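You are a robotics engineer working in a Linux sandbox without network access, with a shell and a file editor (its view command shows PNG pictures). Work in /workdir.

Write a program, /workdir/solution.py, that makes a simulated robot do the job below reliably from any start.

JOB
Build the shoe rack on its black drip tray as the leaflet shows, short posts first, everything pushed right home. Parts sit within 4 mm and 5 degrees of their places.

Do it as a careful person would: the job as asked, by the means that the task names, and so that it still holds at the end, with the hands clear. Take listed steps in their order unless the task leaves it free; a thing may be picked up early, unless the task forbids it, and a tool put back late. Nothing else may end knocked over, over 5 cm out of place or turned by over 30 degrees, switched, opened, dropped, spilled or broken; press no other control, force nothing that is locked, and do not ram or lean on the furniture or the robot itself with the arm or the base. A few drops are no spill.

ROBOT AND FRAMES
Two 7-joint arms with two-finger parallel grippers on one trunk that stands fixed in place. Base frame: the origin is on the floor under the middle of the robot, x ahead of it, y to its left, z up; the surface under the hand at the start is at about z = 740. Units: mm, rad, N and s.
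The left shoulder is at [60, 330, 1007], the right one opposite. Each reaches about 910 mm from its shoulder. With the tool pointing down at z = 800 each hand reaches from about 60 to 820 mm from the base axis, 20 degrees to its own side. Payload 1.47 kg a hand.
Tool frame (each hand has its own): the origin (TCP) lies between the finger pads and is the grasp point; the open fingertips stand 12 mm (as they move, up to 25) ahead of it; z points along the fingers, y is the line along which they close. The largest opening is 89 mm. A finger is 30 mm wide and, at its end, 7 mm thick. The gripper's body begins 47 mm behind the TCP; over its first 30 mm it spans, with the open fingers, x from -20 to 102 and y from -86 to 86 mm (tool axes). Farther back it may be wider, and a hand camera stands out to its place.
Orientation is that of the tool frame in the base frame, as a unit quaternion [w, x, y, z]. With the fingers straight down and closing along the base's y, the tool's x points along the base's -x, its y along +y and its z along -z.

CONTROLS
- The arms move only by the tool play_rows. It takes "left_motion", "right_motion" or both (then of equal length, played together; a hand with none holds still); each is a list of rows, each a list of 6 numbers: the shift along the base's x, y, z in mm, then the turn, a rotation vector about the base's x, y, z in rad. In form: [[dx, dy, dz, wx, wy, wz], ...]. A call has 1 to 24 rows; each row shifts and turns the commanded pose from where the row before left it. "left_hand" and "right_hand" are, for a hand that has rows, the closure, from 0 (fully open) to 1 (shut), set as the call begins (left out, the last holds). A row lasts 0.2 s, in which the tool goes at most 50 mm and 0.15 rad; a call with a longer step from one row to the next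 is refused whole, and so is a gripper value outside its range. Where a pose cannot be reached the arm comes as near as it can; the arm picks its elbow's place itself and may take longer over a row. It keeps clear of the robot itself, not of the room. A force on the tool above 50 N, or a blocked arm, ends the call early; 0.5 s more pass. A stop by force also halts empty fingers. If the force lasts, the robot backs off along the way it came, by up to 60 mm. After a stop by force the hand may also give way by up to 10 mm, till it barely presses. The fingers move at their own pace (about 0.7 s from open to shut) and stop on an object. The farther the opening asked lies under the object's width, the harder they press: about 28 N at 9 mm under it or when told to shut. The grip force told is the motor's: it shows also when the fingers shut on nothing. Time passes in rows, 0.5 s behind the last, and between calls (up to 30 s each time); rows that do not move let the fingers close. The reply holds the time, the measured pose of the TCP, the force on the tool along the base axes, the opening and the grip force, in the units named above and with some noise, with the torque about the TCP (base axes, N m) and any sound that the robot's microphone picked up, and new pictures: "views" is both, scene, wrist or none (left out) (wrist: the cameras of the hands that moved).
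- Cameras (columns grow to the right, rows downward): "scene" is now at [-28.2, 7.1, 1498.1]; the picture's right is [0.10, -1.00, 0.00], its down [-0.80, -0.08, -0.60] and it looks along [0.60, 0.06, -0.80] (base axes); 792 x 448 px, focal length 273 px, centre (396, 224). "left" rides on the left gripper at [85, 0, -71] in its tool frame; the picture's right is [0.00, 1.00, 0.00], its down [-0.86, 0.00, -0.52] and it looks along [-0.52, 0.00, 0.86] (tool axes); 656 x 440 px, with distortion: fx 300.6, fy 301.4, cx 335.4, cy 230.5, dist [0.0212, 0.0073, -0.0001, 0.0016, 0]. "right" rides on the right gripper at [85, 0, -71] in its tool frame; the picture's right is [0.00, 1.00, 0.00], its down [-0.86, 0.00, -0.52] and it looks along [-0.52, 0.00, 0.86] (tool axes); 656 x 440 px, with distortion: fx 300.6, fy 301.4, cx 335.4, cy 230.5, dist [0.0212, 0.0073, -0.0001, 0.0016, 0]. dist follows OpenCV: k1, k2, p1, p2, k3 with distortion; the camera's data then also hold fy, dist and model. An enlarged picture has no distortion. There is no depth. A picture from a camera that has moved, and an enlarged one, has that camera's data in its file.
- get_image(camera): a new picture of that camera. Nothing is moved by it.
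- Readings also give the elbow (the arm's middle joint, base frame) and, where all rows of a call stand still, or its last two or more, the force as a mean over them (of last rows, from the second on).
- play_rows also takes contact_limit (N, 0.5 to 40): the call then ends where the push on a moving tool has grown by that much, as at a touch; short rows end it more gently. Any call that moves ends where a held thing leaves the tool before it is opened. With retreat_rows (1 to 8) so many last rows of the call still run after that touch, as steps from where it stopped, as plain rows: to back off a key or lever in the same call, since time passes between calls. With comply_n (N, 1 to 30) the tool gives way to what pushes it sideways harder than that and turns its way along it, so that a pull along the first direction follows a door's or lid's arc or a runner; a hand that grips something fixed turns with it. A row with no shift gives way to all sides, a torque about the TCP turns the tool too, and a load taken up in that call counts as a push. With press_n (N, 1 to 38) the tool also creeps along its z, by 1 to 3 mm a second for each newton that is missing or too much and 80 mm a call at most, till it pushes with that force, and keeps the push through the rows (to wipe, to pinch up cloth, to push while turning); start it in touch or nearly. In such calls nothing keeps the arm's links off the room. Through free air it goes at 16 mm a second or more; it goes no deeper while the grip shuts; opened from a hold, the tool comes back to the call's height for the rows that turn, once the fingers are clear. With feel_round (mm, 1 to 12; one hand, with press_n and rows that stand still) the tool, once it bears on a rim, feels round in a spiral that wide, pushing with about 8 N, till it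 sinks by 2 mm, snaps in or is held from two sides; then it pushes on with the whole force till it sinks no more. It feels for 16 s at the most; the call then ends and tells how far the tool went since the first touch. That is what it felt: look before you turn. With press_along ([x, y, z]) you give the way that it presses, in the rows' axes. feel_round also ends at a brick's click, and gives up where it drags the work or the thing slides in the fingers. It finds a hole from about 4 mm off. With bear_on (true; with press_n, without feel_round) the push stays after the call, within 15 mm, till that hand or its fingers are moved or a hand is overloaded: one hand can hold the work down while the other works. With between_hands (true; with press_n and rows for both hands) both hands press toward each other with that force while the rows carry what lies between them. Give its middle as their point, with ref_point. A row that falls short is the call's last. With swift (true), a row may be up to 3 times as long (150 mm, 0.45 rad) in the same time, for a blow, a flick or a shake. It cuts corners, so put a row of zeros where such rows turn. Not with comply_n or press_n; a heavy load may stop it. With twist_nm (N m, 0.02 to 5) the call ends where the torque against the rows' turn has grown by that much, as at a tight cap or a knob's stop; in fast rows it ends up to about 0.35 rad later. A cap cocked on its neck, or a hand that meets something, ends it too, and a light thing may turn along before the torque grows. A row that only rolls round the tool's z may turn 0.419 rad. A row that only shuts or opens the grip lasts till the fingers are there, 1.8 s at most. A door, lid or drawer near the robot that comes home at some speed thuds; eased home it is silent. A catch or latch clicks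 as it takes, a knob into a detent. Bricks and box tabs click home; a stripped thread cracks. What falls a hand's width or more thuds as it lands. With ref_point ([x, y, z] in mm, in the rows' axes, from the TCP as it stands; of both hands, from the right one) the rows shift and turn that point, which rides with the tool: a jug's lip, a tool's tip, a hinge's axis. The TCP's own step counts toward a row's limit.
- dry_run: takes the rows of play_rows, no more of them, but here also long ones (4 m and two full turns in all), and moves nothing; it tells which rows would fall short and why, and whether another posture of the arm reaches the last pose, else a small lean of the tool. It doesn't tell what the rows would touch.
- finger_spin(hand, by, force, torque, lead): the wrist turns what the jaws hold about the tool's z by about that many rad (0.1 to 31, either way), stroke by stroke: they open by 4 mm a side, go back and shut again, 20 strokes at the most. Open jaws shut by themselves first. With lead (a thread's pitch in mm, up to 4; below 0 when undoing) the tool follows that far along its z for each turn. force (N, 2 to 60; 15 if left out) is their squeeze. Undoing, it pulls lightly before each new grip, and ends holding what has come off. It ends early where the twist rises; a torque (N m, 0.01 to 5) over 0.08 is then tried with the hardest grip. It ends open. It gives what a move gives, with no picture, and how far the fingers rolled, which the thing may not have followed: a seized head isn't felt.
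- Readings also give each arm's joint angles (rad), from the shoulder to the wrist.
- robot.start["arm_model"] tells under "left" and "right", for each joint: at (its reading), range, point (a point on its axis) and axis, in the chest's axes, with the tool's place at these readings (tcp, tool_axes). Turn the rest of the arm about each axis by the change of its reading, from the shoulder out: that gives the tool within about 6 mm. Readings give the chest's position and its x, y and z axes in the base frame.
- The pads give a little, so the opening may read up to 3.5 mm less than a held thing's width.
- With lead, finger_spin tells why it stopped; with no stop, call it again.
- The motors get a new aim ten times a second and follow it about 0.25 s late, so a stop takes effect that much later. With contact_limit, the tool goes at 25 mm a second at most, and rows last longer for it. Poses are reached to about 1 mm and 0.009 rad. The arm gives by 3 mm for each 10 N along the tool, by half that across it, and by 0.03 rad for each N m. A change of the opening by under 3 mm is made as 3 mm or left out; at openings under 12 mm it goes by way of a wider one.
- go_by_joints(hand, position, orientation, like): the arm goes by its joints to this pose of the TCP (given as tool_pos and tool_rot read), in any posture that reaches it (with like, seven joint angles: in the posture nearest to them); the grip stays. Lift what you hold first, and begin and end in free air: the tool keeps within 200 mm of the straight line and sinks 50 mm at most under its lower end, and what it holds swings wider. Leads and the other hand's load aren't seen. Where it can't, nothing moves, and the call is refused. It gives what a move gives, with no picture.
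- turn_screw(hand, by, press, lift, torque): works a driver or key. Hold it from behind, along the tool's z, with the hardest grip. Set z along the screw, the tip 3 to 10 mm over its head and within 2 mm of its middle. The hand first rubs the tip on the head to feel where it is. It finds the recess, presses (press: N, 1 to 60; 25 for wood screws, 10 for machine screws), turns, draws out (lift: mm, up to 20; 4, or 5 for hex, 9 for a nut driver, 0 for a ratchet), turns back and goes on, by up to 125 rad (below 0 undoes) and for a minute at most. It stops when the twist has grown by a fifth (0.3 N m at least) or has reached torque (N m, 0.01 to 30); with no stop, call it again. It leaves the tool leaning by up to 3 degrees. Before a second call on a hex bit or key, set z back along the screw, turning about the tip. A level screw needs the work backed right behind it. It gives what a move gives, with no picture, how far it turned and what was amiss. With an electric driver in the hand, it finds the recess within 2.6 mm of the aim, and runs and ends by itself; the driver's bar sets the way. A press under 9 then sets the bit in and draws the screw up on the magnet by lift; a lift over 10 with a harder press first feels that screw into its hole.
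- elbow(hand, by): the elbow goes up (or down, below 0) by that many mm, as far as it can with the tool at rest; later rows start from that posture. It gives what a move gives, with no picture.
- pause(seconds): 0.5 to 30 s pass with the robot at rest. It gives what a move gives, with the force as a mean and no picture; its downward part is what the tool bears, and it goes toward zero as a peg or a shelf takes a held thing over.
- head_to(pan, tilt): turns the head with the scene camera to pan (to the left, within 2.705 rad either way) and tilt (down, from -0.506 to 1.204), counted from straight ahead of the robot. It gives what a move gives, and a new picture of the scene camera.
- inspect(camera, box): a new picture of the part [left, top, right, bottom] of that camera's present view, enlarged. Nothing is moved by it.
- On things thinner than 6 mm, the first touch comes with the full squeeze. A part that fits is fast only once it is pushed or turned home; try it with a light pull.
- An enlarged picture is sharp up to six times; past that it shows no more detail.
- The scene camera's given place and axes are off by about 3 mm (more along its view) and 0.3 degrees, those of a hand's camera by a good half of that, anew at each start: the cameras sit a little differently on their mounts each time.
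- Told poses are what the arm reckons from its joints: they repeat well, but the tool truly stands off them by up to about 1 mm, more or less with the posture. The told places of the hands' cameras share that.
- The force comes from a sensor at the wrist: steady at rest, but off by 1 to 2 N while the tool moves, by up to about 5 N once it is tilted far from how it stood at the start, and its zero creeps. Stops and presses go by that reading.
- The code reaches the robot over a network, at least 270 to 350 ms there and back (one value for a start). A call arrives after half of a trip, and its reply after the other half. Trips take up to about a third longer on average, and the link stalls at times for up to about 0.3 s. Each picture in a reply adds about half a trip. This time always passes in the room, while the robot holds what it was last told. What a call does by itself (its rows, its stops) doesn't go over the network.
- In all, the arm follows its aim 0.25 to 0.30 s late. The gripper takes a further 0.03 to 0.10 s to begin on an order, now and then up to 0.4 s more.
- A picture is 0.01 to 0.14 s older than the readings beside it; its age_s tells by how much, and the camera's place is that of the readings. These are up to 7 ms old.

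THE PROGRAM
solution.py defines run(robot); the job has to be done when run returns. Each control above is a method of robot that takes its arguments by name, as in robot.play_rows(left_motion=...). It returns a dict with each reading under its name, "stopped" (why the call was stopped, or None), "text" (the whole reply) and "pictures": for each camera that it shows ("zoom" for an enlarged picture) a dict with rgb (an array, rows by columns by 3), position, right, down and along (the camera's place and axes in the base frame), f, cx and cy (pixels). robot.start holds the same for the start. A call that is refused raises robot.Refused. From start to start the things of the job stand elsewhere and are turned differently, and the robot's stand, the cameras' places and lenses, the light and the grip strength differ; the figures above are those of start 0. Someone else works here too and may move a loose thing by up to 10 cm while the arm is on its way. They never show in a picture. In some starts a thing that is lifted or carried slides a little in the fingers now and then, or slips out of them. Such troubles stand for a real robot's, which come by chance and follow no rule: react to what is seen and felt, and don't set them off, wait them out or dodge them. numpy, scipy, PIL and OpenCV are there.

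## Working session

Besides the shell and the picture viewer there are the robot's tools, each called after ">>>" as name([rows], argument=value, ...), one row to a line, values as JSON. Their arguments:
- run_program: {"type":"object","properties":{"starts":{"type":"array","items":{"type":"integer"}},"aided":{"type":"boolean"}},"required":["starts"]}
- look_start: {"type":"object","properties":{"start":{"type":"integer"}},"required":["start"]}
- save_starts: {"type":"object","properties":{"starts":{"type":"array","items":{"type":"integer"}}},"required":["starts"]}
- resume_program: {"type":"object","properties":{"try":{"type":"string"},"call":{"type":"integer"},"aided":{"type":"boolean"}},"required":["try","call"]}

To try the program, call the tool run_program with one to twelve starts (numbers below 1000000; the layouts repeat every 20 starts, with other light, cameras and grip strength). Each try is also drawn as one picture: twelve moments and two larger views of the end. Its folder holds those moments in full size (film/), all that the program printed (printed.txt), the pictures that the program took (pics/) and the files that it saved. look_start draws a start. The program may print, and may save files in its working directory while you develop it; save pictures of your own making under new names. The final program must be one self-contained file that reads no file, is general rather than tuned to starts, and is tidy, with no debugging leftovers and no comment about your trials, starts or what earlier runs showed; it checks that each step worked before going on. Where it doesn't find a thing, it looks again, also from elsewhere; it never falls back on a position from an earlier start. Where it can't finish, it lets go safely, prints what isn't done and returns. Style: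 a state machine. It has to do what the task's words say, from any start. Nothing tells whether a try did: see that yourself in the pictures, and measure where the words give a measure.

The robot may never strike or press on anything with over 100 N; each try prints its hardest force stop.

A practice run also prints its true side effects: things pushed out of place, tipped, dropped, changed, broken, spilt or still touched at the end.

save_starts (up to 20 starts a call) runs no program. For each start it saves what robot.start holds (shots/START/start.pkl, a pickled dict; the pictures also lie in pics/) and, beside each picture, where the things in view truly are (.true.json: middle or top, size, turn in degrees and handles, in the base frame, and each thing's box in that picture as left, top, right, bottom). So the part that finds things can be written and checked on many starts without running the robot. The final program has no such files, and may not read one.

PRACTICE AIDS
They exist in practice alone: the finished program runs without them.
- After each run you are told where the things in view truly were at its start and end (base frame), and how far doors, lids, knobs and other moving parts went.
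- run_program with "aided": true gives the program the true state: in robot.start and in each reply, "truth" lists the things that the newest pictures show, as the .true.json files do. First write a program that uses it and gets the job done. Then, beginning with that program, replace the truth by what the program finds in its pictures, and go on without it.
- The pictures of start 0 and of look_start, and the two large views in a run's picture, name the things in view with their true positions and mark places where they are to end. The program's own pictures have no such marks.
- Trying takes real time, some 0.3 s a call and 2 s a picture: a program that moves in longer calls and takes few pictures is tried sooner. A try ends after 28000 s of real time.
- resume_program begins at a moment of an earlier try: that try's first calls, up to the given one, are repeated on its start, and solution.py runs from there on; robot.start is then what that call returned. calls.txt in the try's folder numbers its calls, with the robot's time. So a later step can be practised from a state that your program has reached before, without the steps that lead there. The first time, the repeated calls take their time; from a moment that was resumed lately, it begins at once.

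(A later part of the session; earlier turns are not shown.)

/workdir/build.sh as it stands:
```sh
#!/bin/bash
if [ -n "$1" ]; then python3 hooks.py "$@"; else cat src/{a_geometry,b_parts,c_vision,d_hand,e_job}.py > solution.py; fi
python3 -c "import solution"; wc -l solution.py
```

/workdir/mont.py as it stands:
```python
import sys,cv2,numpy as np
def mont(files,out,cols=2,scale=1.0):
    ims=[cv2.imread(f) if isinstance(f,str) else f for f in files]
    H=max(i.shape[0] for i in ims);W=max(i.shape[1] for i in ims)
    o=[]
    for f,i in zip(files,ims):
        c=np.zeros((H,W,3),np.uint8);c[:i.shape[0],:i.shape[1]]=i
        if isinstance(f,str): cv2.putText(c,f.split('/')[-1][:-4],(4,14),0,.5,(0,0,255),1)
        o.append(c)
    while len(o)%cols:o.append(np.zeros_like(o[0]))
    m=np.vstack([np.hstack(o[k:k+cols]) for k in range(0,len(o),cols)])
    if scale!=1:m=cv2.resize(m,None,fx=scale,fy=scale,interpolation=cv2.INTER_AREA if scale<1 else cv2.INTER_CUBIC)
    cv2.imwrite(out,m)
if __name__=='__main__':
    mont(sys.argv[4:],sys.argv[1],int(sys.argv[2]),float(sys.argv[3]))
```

```bash
cd /workdir && cp -r src old/src_021b && python3 mont.py tmp/f.png 4 0.5 runs/020_*/film/11_* && cat ksim.py | head -120 && cat kall.sh && cat src/z_dev.py | head -160
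```

```text
# kinematic stand-in for the robot: joint limits, wall and forearm clearance over whole builds
import sys,time,os,traceback
V=os.environ.get('V')
exec(open('t_plan.py').read().split("if __name__")[0])
from kin import Arm
class Fake:
    Refused=type('Refused',(Exception,),{})
    def __init__(s,start):
        s.start=start; s.arm={n:Arm(start,n) for n in('left','right')}; s.q={n:np.array(start[n+'_joint angles']) for n in s.arm}; s.gap={n:89 for n in s.arm}
        s.stat=dict(wall=1e9,lim=1e9,j6=9,short=[],fore=1e9,rows=0,up=0); s.B=None
    def read(s,n,stopped=None):
        x,R,P,_=s.arm[n].fk(s.q[n]); a,b,c,w=Rotation.from_matrix(R).as_quat()
        return {n+'_tool_pos':x.tolist(),n+'_tool_rot':[w,a,b,c],n+'_finger_gap':s.gap[n],n+'_joint angles':s.q[n].tolist(),n+'_elbow':P[3].tolist(),'stopped':stopped}
    def play_rows(s,**k):
        n='left' if 'left_motion' in k else 'right'; a=s.arm[n]; x,R,_,_=a.fk(s.q[n]); S=s.B.solids()[1:]
        if n+'_hand' in k:
            s.gap[n]=89*(1-k[n+'_hand']) or s.B.move.part.width
        for r in k[n+'_motion']:
            x=x+r[:3]; R=Rotation.from_rotvec(r[3:]).as_matrix()@R; s.stat['rows']+=1
            if not np.any(r): continue
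            q0=s.q[n]; s.q[n],e=a.ik(s.q[n],x,R); q=s.q[n]; F=a.forearm(q); st=s.stat
            lim=np.minimum(q-a.rng[:,0],a.rng[:,1]-q); lim[3]=9
            if lim.min()<st['lim']: st['lim']=lim.min(); st['limat']=(n[0],int(lim.argmin())+1,len(s.B.built))
            w=s.B.map.left_edge+100-max(p[1] for p in F)
            if w<st['wall']: st['wall']=w; st['wallat']=int(np.argmax([p[1] for p in F]))
            h=s.B.hands[n=='right']; bl=h.tool_balls(); bl=np.c_[x+bl[:,:3]@R.T,bl[:,3]]; lf=s.B.bystanders[0]; lo=yawed(bl[:,:3]-lf.middle,-lf.yaw)
            t=np.clip(lo[:,0]*.447+lo[:,2]*.894,0,302); g=(np.sqrt((lo[:,0]-.447*t)**2+(lo[:,2]-.894*t)**2+np.maximum(abs(lo[:,1])-208,0)**2)-bl[:,3]).min()
            if g<st.get('leaf',1e9): st['leaf']=g; st['leafat']=(n[0],len(s.B.built),[f.name for f in traceback.extract_stack()][4])
            st['j6']=min(st['j6'],q[5]); st['dq']=max(st.get('dq',0),np.abs(q-q0).max())
            c=clearance(np.c_[np.linspace(F[1],F[2],8),np.full(8,50)],S); st['fore']=min(st['fore'],c)
            if V and (c<15 or lim.min()<0.1): _print('  ',n,len(s.B.built),[f.name for f in traceback.extract_stack()][3:-2],'c',round(c),q.round(1),s.B.hands[n=='right'].pose.round())
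        e=np.linalg.norm(a.fk(s.q[n])[0]-x); ang=Rotation.from_matrix(a.fk(s.q[n])[1]@R.T).magnitude()
        if e>3 or ang>0.02: s.stat['short'].append((n[0],len(s.B.built),round(e),round(ang,2),np.round(s.q[n],1).tolist()))
        return s.read(n)
    def elbow(s,hand,by):
        a=s.arm[hand]; q=s.q[hand]; x,R,P,A=a.fk(q); z0=P[3,2]; s.stat['el']=s.stat.get('el',0)+1
        for _ in range(200):
            x_,R_,P,A=a.fk(q); n=np.linalg.svd(np.vstack([np.cross(A,x_-P).T/300,A.T]))[2][-1]
            dz=a.fk(q+0.01*n)[2][3,2]-P[3,2]
            if dz*by<0: n=-n
            if abs(dz)<0.03 or abs(P[3,2]-z0)>=abs(by): break
            q,_=a.ik(q+0.02*n,x,R)
        s.q[hand]=q; return s.read(hand)
    def go_by_joints(s,hand,position,orientation,like):
        w,a,b,c=orientation; old=s.q[hand]; s.q[hand],e=s.arm[hand].ik(like,np.array(position),Rotation.from_quat([a,b,c,w]).as_matrix(),200)
        s.stat['up']=max(s.stat['up'],np.abs(old-s.q[hand]).max() if s.B.built else 0); s.homeq=s.q[hand]; return s.read(hand)
def fake_sight(self,mark,work,solids,slant=(0,0),leeway=True):
    self.travel(self.viewpoint(mark.point,work,solids,slant,leeway),solids)
    return self.pose[:3]+attitude(self.pose)@self.mount,mark.point
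Hand.sight=fake_sight
_print=print
MSG=[]
def print(*a,**k):
    if 'in place' not in str(a[0]) and 'check' not in str(a[0]) and 'built' not in str(a[0]): MSG.append(str(a[0]))
PULLS=[]
_route=Hand.route; _steer=Hand.steer; RT={}
def route(s,goal,solids,pull):
    p=_route(s,goal,solids,pull)
    if pull==0: RT.clear()
    RT[pull]=p; return p
def steer(s,path,onward,solids):
    for pull,p in RT.items():
        if pull and path.base is p and len(path)==15: PULLS.append(f'{s.name[0]}{len(s.robot.B.built)}:{pull}/{RT[0][:,2].mean()-p[:,2].mean():.0f}')
    return _steer(s,path,onward,solids)
Hand.route=route; Hand.steer=steer
def sim(k):
    PULLS.clear()
    B=setup(k); r=Fake(B.hands[0].robot.start); r.B=B; MSG.clear()
    for h in B.hands: h.robot=r; h.reading.update(r.read(h.name))
    for h in B.hands: h.go_home()
    for h in B.hands:
        for x,y,*tilts in B.STATIONS[h.name]:
            for t in tilts: h.glide([[x,h.side*y,h.home[2],0,t,0]])
        h.glide([h.home])
    B.calibrate()
    B.MOST_TROUBLES=4; B.survey=lambda: State.PLAN
    B.run(State.CALIBRATE if False else State.PLAN); st=r.stat
    _print(k,'wall %.0f(%d) lim %.2f%s j6 %.2f fore %.0f reset %.1f el %d dq %.2f rows %d'%(st['wall'],st['wallat'],st['lim'],st['limat'],st['j6'],st['fore'],st['up'],st.get('el',0),st['dq'],st['rows']),'leaf %.0f%s'%(st['leaf'],st['leafat']),'pulls',PULLS,str(st['short'][:1])[:80],*[m[:50] for m in MSG[:2]],flush=True)
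    return r
if __name__=='__main__':
    if sys.argv[1]!='-': exec(sys.argv[1])
    for k in map(int,sys.argv[2:]): r=sim(k)
    _print('home',r.homeq.round(2),r.arm['left'].forearm(r.q['left'])[0].round())
#!/bin/bash
export OMP_NUM_THREADS=1
python3 ksim.py "$1" 0 1 2 3 4 5 6 7 8 9 > tmp/k1.txt 2>&1 & python3 ksim.py "$1" 10 11 12 13 14 15 16 17 18 19 > tmp/k2.txt 2>&1; wait
cat tmp/k1.txt tmp/k2.txt | grep -v home | sed "s/[\x27 ,]\+/ /g" | cut -c1-260


# ======================================================================= dev logging
import pickle, traceback, time
LOG = open("log.txt", "w")
def log(*a):
    print(*a, file=LOG, flush=True)
TRUTH = {}
CLOCK = [0.0]
def r1(v): return np.round(np.array(v, float), 1).tolist()
_call = Hand.call
def call(self, control, **a):
    r = _call(self, control, **a)
    CLOCK[0] = r.get("clock", CLOCK[0])
    for t in r.get("truth", None) or []:
        TRUTH[t["name"]] = t
    TRUTH["_last"] = r.get("truth", None) or []
    NCALL[0] += 1
    NPIC[0] += len(r.get("pictures") or {})
    TRACE.append(dict(n=NCALL[0], control=control, hand=self.name, clock=CLOCK[0], pose=self.pose, gap=self.opening, load=self.load is not None, state=STATE[0], truth=r.get("truth"),
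                      joints=self.reading[self.name + "_joint angles"], elbow=self.reading[self.name + "_elbow"], force=r.get(self.name + "_force"), grip=r.get(self.name + "_gripper_force")))
    odd = [l for l in r.get("text", "").split("\n") if l and not l.startswith(("left_", "right_", "clock", "chest", "head", "stopped in")) and "joints allow" not in l]
    if odd and control not in ("inspect", "get_image"): log(f"    #{NCALL[0]} TEXT", *[l[:200] for l in odd], self.reading[self.name + "_joint angles"])
    if control == "elbow": log(f"    #{NCALL[0]} elbow {a['by']:.0f}: {TRACE[-2]['elbow']} -> {TRACE[-1]['elbow']} moved {r1(TRACE[-1]['pose'] - TRACE[-2]['pose'])} {CLOCK[0] - TRACE[-2]['clock']:.1f}s")
    if r.get("stopped") or {"contact_limit", "press_n"} & a.keys():
        opts = {k: v for k, v in a.items() if "motion" not in k and k != "press_along"}
        log(f"    #{NCALL[0]} {control} {opts} -> z {self.pose[2]:.1f} xy {r1(self.pose[:2])} F {r.get(self.name+'_force')} T {r.get(self.name+'_torque')} gap {self.opening} stop={r.get('stopped')}", f"rows {len(a.get(self.name + '_motion', []))}")
    return r
NCALL = [0]; NPIC = [0]; TRACE = []; STATE = ['']
Hand.call = call
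_sight = Hand.sight
def sight(self, mark, work, solids, *a, **k):
    eye, point = _sight(self, mark, work, solids, *a, **k)
    d = eye - point
    log(f"    #{NCALL[0]} sight {r1(point)} off {r1((point - mark.point)[:2])} slant {np.round(d[:2] / d[2], 2).tolist()} h {d[2]:.0f} score {SCORE[0]:.2f} tilt {self.pose[4]:.0f} pic {NPIC[0]}")
    return eye, point
Hand.sight = sight
SCORE = [0]
_find = Picture.find
def find(self, mark, search, **k):
    p = _find(self, mark, search, **k)
    SCORE[0] = self.score
    if p is None: log(f"    #{NCALL[0]} not found {r1(mark.point)} score {self.score:.2f}")
    return p
Picture.find = find
def near_truth(thing):
    c = [t for t in TRUTH.get("_last", []) if thing.name.split()[-1] in t["name"]]
    if not c: return None
    t = min(c, key=lambda t: np.linalg.norm(np.array(t["centre"]) - thing.middle))
    return t["name"], r1(np.array(t["centre"]) - thing.middle), t.get("yaw"), {k: v for k, v in t.items() if k in ("tilt", "lean")}
import io, zlib, base64
ROBOT = [None]
SNAPS = {}
def freeze(o, memo):
    if o is ROBOT[0]: return ("robot",)
    if id(o) in memo: return ("ref", memo[id(o)])
    if isinstance(o, type): return ("cls", o.__name__)
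    if o is RING or o is CAP or o is TUBE_END: return ("cls", "RING" if o is RING else "CAP" if o is CAP else "TUBE_END")
    if isinstance(o, tuple) and hasattr(o, "_fields"): return ("nt", type(o).__name__, [freeze(x, memo) for x in o])
    if isinstance(o, (list, tuple)): return (type(o).__name__, [freeze(x, memo) for x in o])
    if isinstance(o, dict): return (type(o).__name__ if type(o) is Counter else "dict", [(freeze(k, memo), freeze(v, memo)) for k, v in o.items() if k not in ("pictures", "truth", "arm_model")])
    if type(o).__module__ == Thing.__module__ and hasattr(o, "__dict__") and not isinstance(o, enum.Enum):
        memo[id(o)] = n = len(memo)
        d = {k: v for k, v in vars(o).items() if k not in ("views", "fit")}
        if isinstance(o, Picture): d["rgb"] = o.rgb[:, :, :0]
        if isinstance(o, Survey): d["free"] = np.minimum(o.free, 60).astype(np.uint8) // 4 * 4
        return ("obj", n, type(o).__name__, {k: freeze(v, memo) for k, v in d.items()})
    return ("raw", o)
def thaw(f, memo):
    k = f[0]
    if k == "robot": return ROBOT[0]
    if k == "ref": return memo[f[1]]
    if k == "cls": return globals()[f[1]]
    if k == "nt": return globals()[f[1]](*[thaw(x, memo) for x in f[2]])
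    if k in ("list", "tuple"): return {"list": list, "tuple": tuple}[k](thaw(x, memo) for x in f[1])
    if k in ("dict", "Counter"): return {"dict": dict, "Counter": Counter}[k]({thaw(a, memo): thaw(b, memo) for a, b in f[1]})
    if k == "obj":
        memo[f[1]] = o = object.__new__(globals()[f[2]])
        for a, b in f[3].items(): setattr(o, a, thaw(b, memo))
        return o
    return f[1]
def snapshot(B, name):
    SNAPS[NCALL[0], name] = base64.b64encode(zlib.compress(pickle.dumps(freeze(B, {})))).decode()
    if name in ("plan", "survey", "finish", "straighten"): dump()
def dump():
    pickle.dump(TRACE, open("trace.pkl", "wb")); pickle.dump(SNAPS, open("snaps.pkl", "wb"))
def wrap_state(name):
    f = getattr(Builder, name)
    def g(self):
        log(f"[{CLOCK[0]:.0f}s #{NCALL[0]}] {name}")
        STATE[0] = name
        snapshot(self, name)
        try:
            s = f(self)
        except Trouble as e:
            log("  TROUBLE", e)
            raise
        m = self.move
        if name == "survey":
            log("  tray", r1(self.tray.middle), self.tray.yaw, "holder", r1(self.holder.middle), self.holder.yaw, "edge", self.map.left_edge)
            for p in self.loose + self.bystanders:
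                if not isinstance(p, Post): log("  ", p.name, r1(p.middle), p.yaw, round(float(p.score), 2))
        if name == "calibrate":
            for h in self.hands:
                if hasattr(h, "fit"): log("  cal", h.name, np.round(h.fit.x * [1, 1, 1, 1e3, 1e3, 1e3, 1, 1, 1], 2).tolist(), "max", np.abs(h.fit.fun).max().round(1))
        if name == "count_posts":
            log("  posts", [(p.name, r1(p.middle[:2])) for p in self.loose if isinstance(p, Post)])
        if name == "plan" and m is not None and s is State.FETCH:
            log("  move", m.slot and m.slot.label, m.hand.name, m.hold, r1(m.part.middle), round(m.part.yaw), m.take, "->", r1(m.goal.middle), m.put, round(m.cost, 1))
        if name == "fetch":
            log("  part was", r1(m.part.middle), round(m.part.yaw, 1), "gap", m.hand.opening, *(["SAG", m.hold.sag] if m.hold.sag else []))
        if name == "aim":
            log("  tray", r1(self.tray.middle), round(self.tray.yaw, 2), "goal", r1(m.goal.middle))
        if name == "check":
            log("  truth", near_truth(m.goal))
        return s
    setattr(Builder, name, g)
for _s in State:
    if _s is not State.DONE: wrap_state(_s.value)
_loc = Hand.locate
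def locate(self, mark, *a):
    p = _loc(self, mark, *a); log("  >>    check", np.round(p - mark.point, 1)); return p
Hand.locate = locate
def wrap_insert(name):
    f = getattr(Builder, name)
    def g(self, place, spin):
        pose = place.stance(self.move.hold, spin)
        log(" ", name, "at", r1(pose), "shift", r1(yawed(place.middle - self.move.goal.middle, -self.tray.yaw)[:2]), "yaw", round(wrap(place.yaw - self.move.goal.yaw), 1), "pinch", round(self.move.pinch, 1))
        ok = f(self, place, spin)
        log("  height", round(self.move.hand.pose[2] - pose[2], 1), "pose off", r1(wrap(self.move.hand.pose - pose)))
        return ok
    setattr(Builder, name, g)
wrap_insert("set_down"); wrap_insert("lay_in")
_print = print
def print(*a, **k):
    if k.get("file") is None:
        log("  >>", *a)
        if "in place" in str(a[0]) or "check" in str(a[0])[:9] and len(a) > 1: return
    _print(*a, **k)
RESUME = None
def run(robot):
    ROBOT[0] = robot
    try:
        if RESUME is None:
            Builder(robot).run()
        else:
            NCALL[0], name, blob = RESUME
            B = thaw(pickle.loads(zlib.decompress(base64.b64decode(blob))), {})
            for h in B.hands: h.bystanders = B.bystanders
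            for h in B.hands: h.reading.update({k: v for k, v in robot.start.items() if k != "pictures"})
            B.run(State(name))
    except Exception:
        log(traceback.format_exc()); _print(traceback.format_exc()[-900:])
    dump()
    _print("clock", CLOCK[0], "calls", NCALL[0])
```

View /workdir/tmp/f.png

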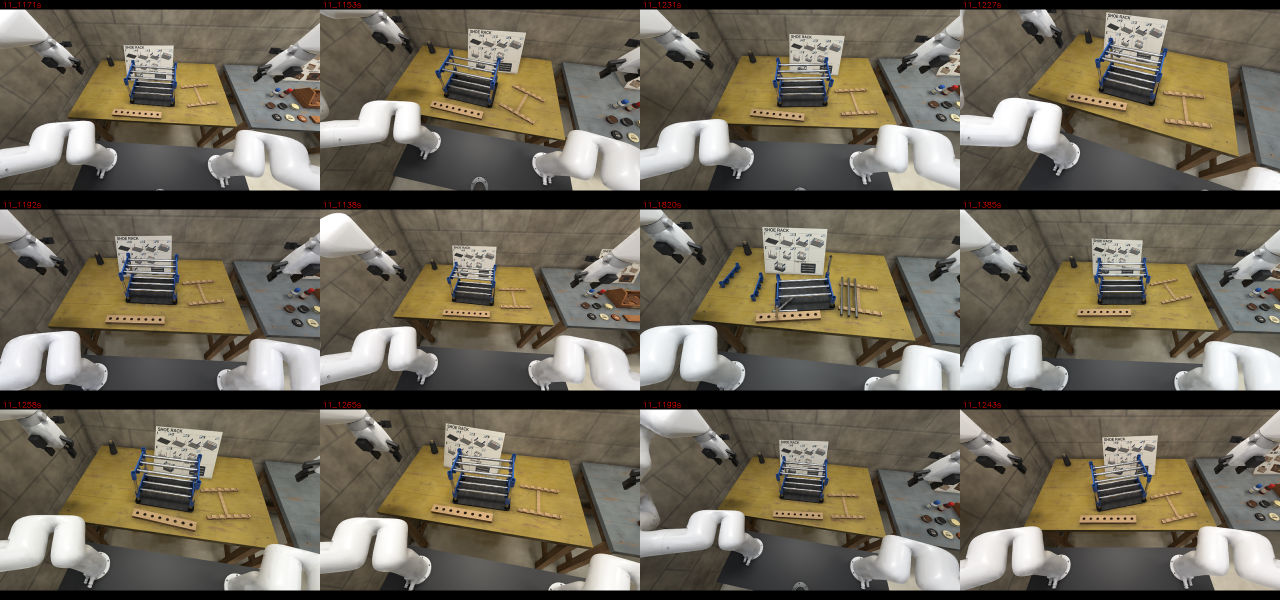

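```bash
cd /workdir && cat hooks.py && cat t_plan.py | head -40 && cat t_fall.py
```

```text
# dev only: the sources with the attributes that the logging and the offline tests read
def source(names):
    s=''.join(open(f'src/{n}.py').read() for n in names)
    for a,b in (("        if votes.max() < 0.5:\n","        self.score = votes.max()\n        if votes.max() < 0.5:\n"),
                ("            best[beside(self.GRID","            thing.score = best.max()\n            best[beside(self.GRID"),
                ("        if np.abs(fit.fun).max()","        self.fit = fit\n        if np.abs(fit.fun).max()"),
                ("    def run(self):\n        state = State.SURVEY\n","    def run(self, state=State.SURVEY):\n")):
        s=s.replace(a,b)
    return s
ALL=('a_geometry','b_parts','c_vision','d_hand','e_job')
if __name__=='__main__':
    import sys; open('solution.py','w').write(source(ALL+tuple(sys.argv[1:])))
import pickle,time,sys
import hooks; exec(hooks.source(hooks.ALL))
L=pickle.load(open('tmp/layouts.pkl','rb'))
BY=pickle.load(open('tmp/by.pkl','rb'))
BY[1]=[('Leaflet',(705,10,740),0),('Spool',(900,480,740),0)]; BY[19]=[('Leaflet',(735,40,740),0),('Spool',(900,480,740),0)]
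class Rb: pass
class Map:
    def __init__(s,B,T):
        s.left_edge=max(628,max(t['centre'][1] for t in T if 'rail' in t['name'])+68); s.S=B.solids()[1:]; s.x0=B.holder.middle[0]-50; s.leaf=B.tray.at((143,0,0))
    def room(s,P):
        d=min(beside(P,s.S).min(),(s.left_edge-P[:,1]).min(),(P[:,0]-s.x0).min())
        return min(d,beside(P,np.array([[s.leaf[0]+150,s.leaf[1],0,150,200,0,0]])).min())
def setup(k):
    T=L[k]; r=Rb(); r.start=pickle.load(open(f'shots/{k}/start.pkl','rb')); B=Builder(r); g=lambda n:[t for t in T if n in t['name']]
    t=g('tray')[0]; B.tray=Tray([*t['centre'][:2],740],t['yaw']+90)
    P=np.array([t['centre'] for t in g('post')]); B.holder=Holder([*P.mean(0)[:2],740],g('post')[0]['yaw'])
    B.loose=[ShortPost(t['centre']) for t in g('short')]+[LongPost(t['centre']) for t in g('long')]
    B.loose+=[Rail(t['centre']-yawed((4.5,0,0),t['yaw']),t['yaw']-90) for t in g('rail')]
    t=max(g('tube'),key=lambda t:t['centre'][1]); B.loose+=[Tube(t['centre']+yawed((0,-43*i,0),t['yaw']),t['yaw']) for i in range(6)]
    B.bystanders[:]=[globals()[n](m,y) for n,m,y in BY[k]]
    B.map=Map(B,T); B.hands[0].wall=B.map.left_edge+60; return B
if __name__=='__main__':
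  for k in map(int,sys.argv[1:]):
    B=setup(k); t0=time.time(); o=[]
    while B.todo:
        try: B.plan()
        except Trouble as e: o.append(str(e)); break
        m=B.move; h=m.hand; a=m.part.stance(m.hold,m.take); b=m.goal.stance(m.hold,m.put); note=''
        try:
            h.reading[h.name+'_finger_gap']=89; h.load=None
            for mk in m.part.marks(): h.viewpoint(mk.point,a,B.solids(),(0,0),True)
            B.loose.remove(m.part); h.load=m.part.load(a); h.reading[h.name+'_finger_gap']=m.part.width
            if m.slot:
                w=0
                for mk in m.slot.marks(B.tray):
                    try: v=h.viewpoint(mk.point,b,B.solids(),(0,0),True)
                    except Unseen: note+=' nv'; continue
                    note+=''; e=v[:3]+attitude(v)@h.mount-mk.point; w=max(w,np.hypot(*e[:2])/e[2])
                if w>.45: note+=f' slant{w:.1f}'
        except Trouble as e: note=' NOVIEW'
import sys
from sdat import *
def both(S):
    blue = S.mean("blue", TABLE + 22) > 0.3
    plan = S.narrow(S.hull("grey", TABLE + 22), 60) * blue * S.table
    R=list(itertools.islice(S.match(Rail,TABLE+22,plan,np.arange(0,360,3),0.3),6)); F=list(itertools.islice(S.match(FallenRail,TABLE+17,plan,np.arange(0,180,3),0.25),6))
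    return plan,R,F
if __name__=='__main__':
  ims=[]
  for a in sys.argv[1:]:
    run,k=a.split(':'); n,files=surveys(run)[int(k)]
    S=Survey([pic(f) for f in files]); plan,R,F=both(S); o=[]
    for r in R:
        f=min(F,key=lambda f:np.linalg.norm(f.middle-r.middle)) if F else None
        if r.middle[1]>150: o.append(f"{r.middle[:2].astype(int).tolist()} {r.score:.2f}/"+(f"{f.score:.2f} y{f.yaw:.0f}" if f is not None and np.linalg.norm(f.middle-r.middle)<30 else '-'))
    print(a,*o,sep=' | ')
    ims.append(cv2.cvtColor((plan[30:350,440:750][::-1,::-1]*255).astype(np.uint8),cv2.COLOR_GRAY2BGR))
  import mont; mont.mont(ims[:4],'tmp/m.png',4,1.0)
```

```bash
cd /workdir && sed -i 's/^Hand.sight=fake_sight$/Hand.sight=fake_sight; Builder.note_slide=lambda s: None/' ksim.py && ./build.sh z_dev && cp -r src old/src_022 && timeout 500 python3 ksim.py - 3 2>&1 | cut -c1-250
```

```text
1526 solution.py
3 wall 69(1) lim 0.19('l', 1, 13) j6 0.36 fore 78 reset 0.3 el 22 dq 0.31 rows 2383 leaf 79('l', 4, 'look') pulls [] []
home [-1.98  1.13  2.35  2.02 -0.84  1.81  0.38] [  -4.  573. 1166.]
```

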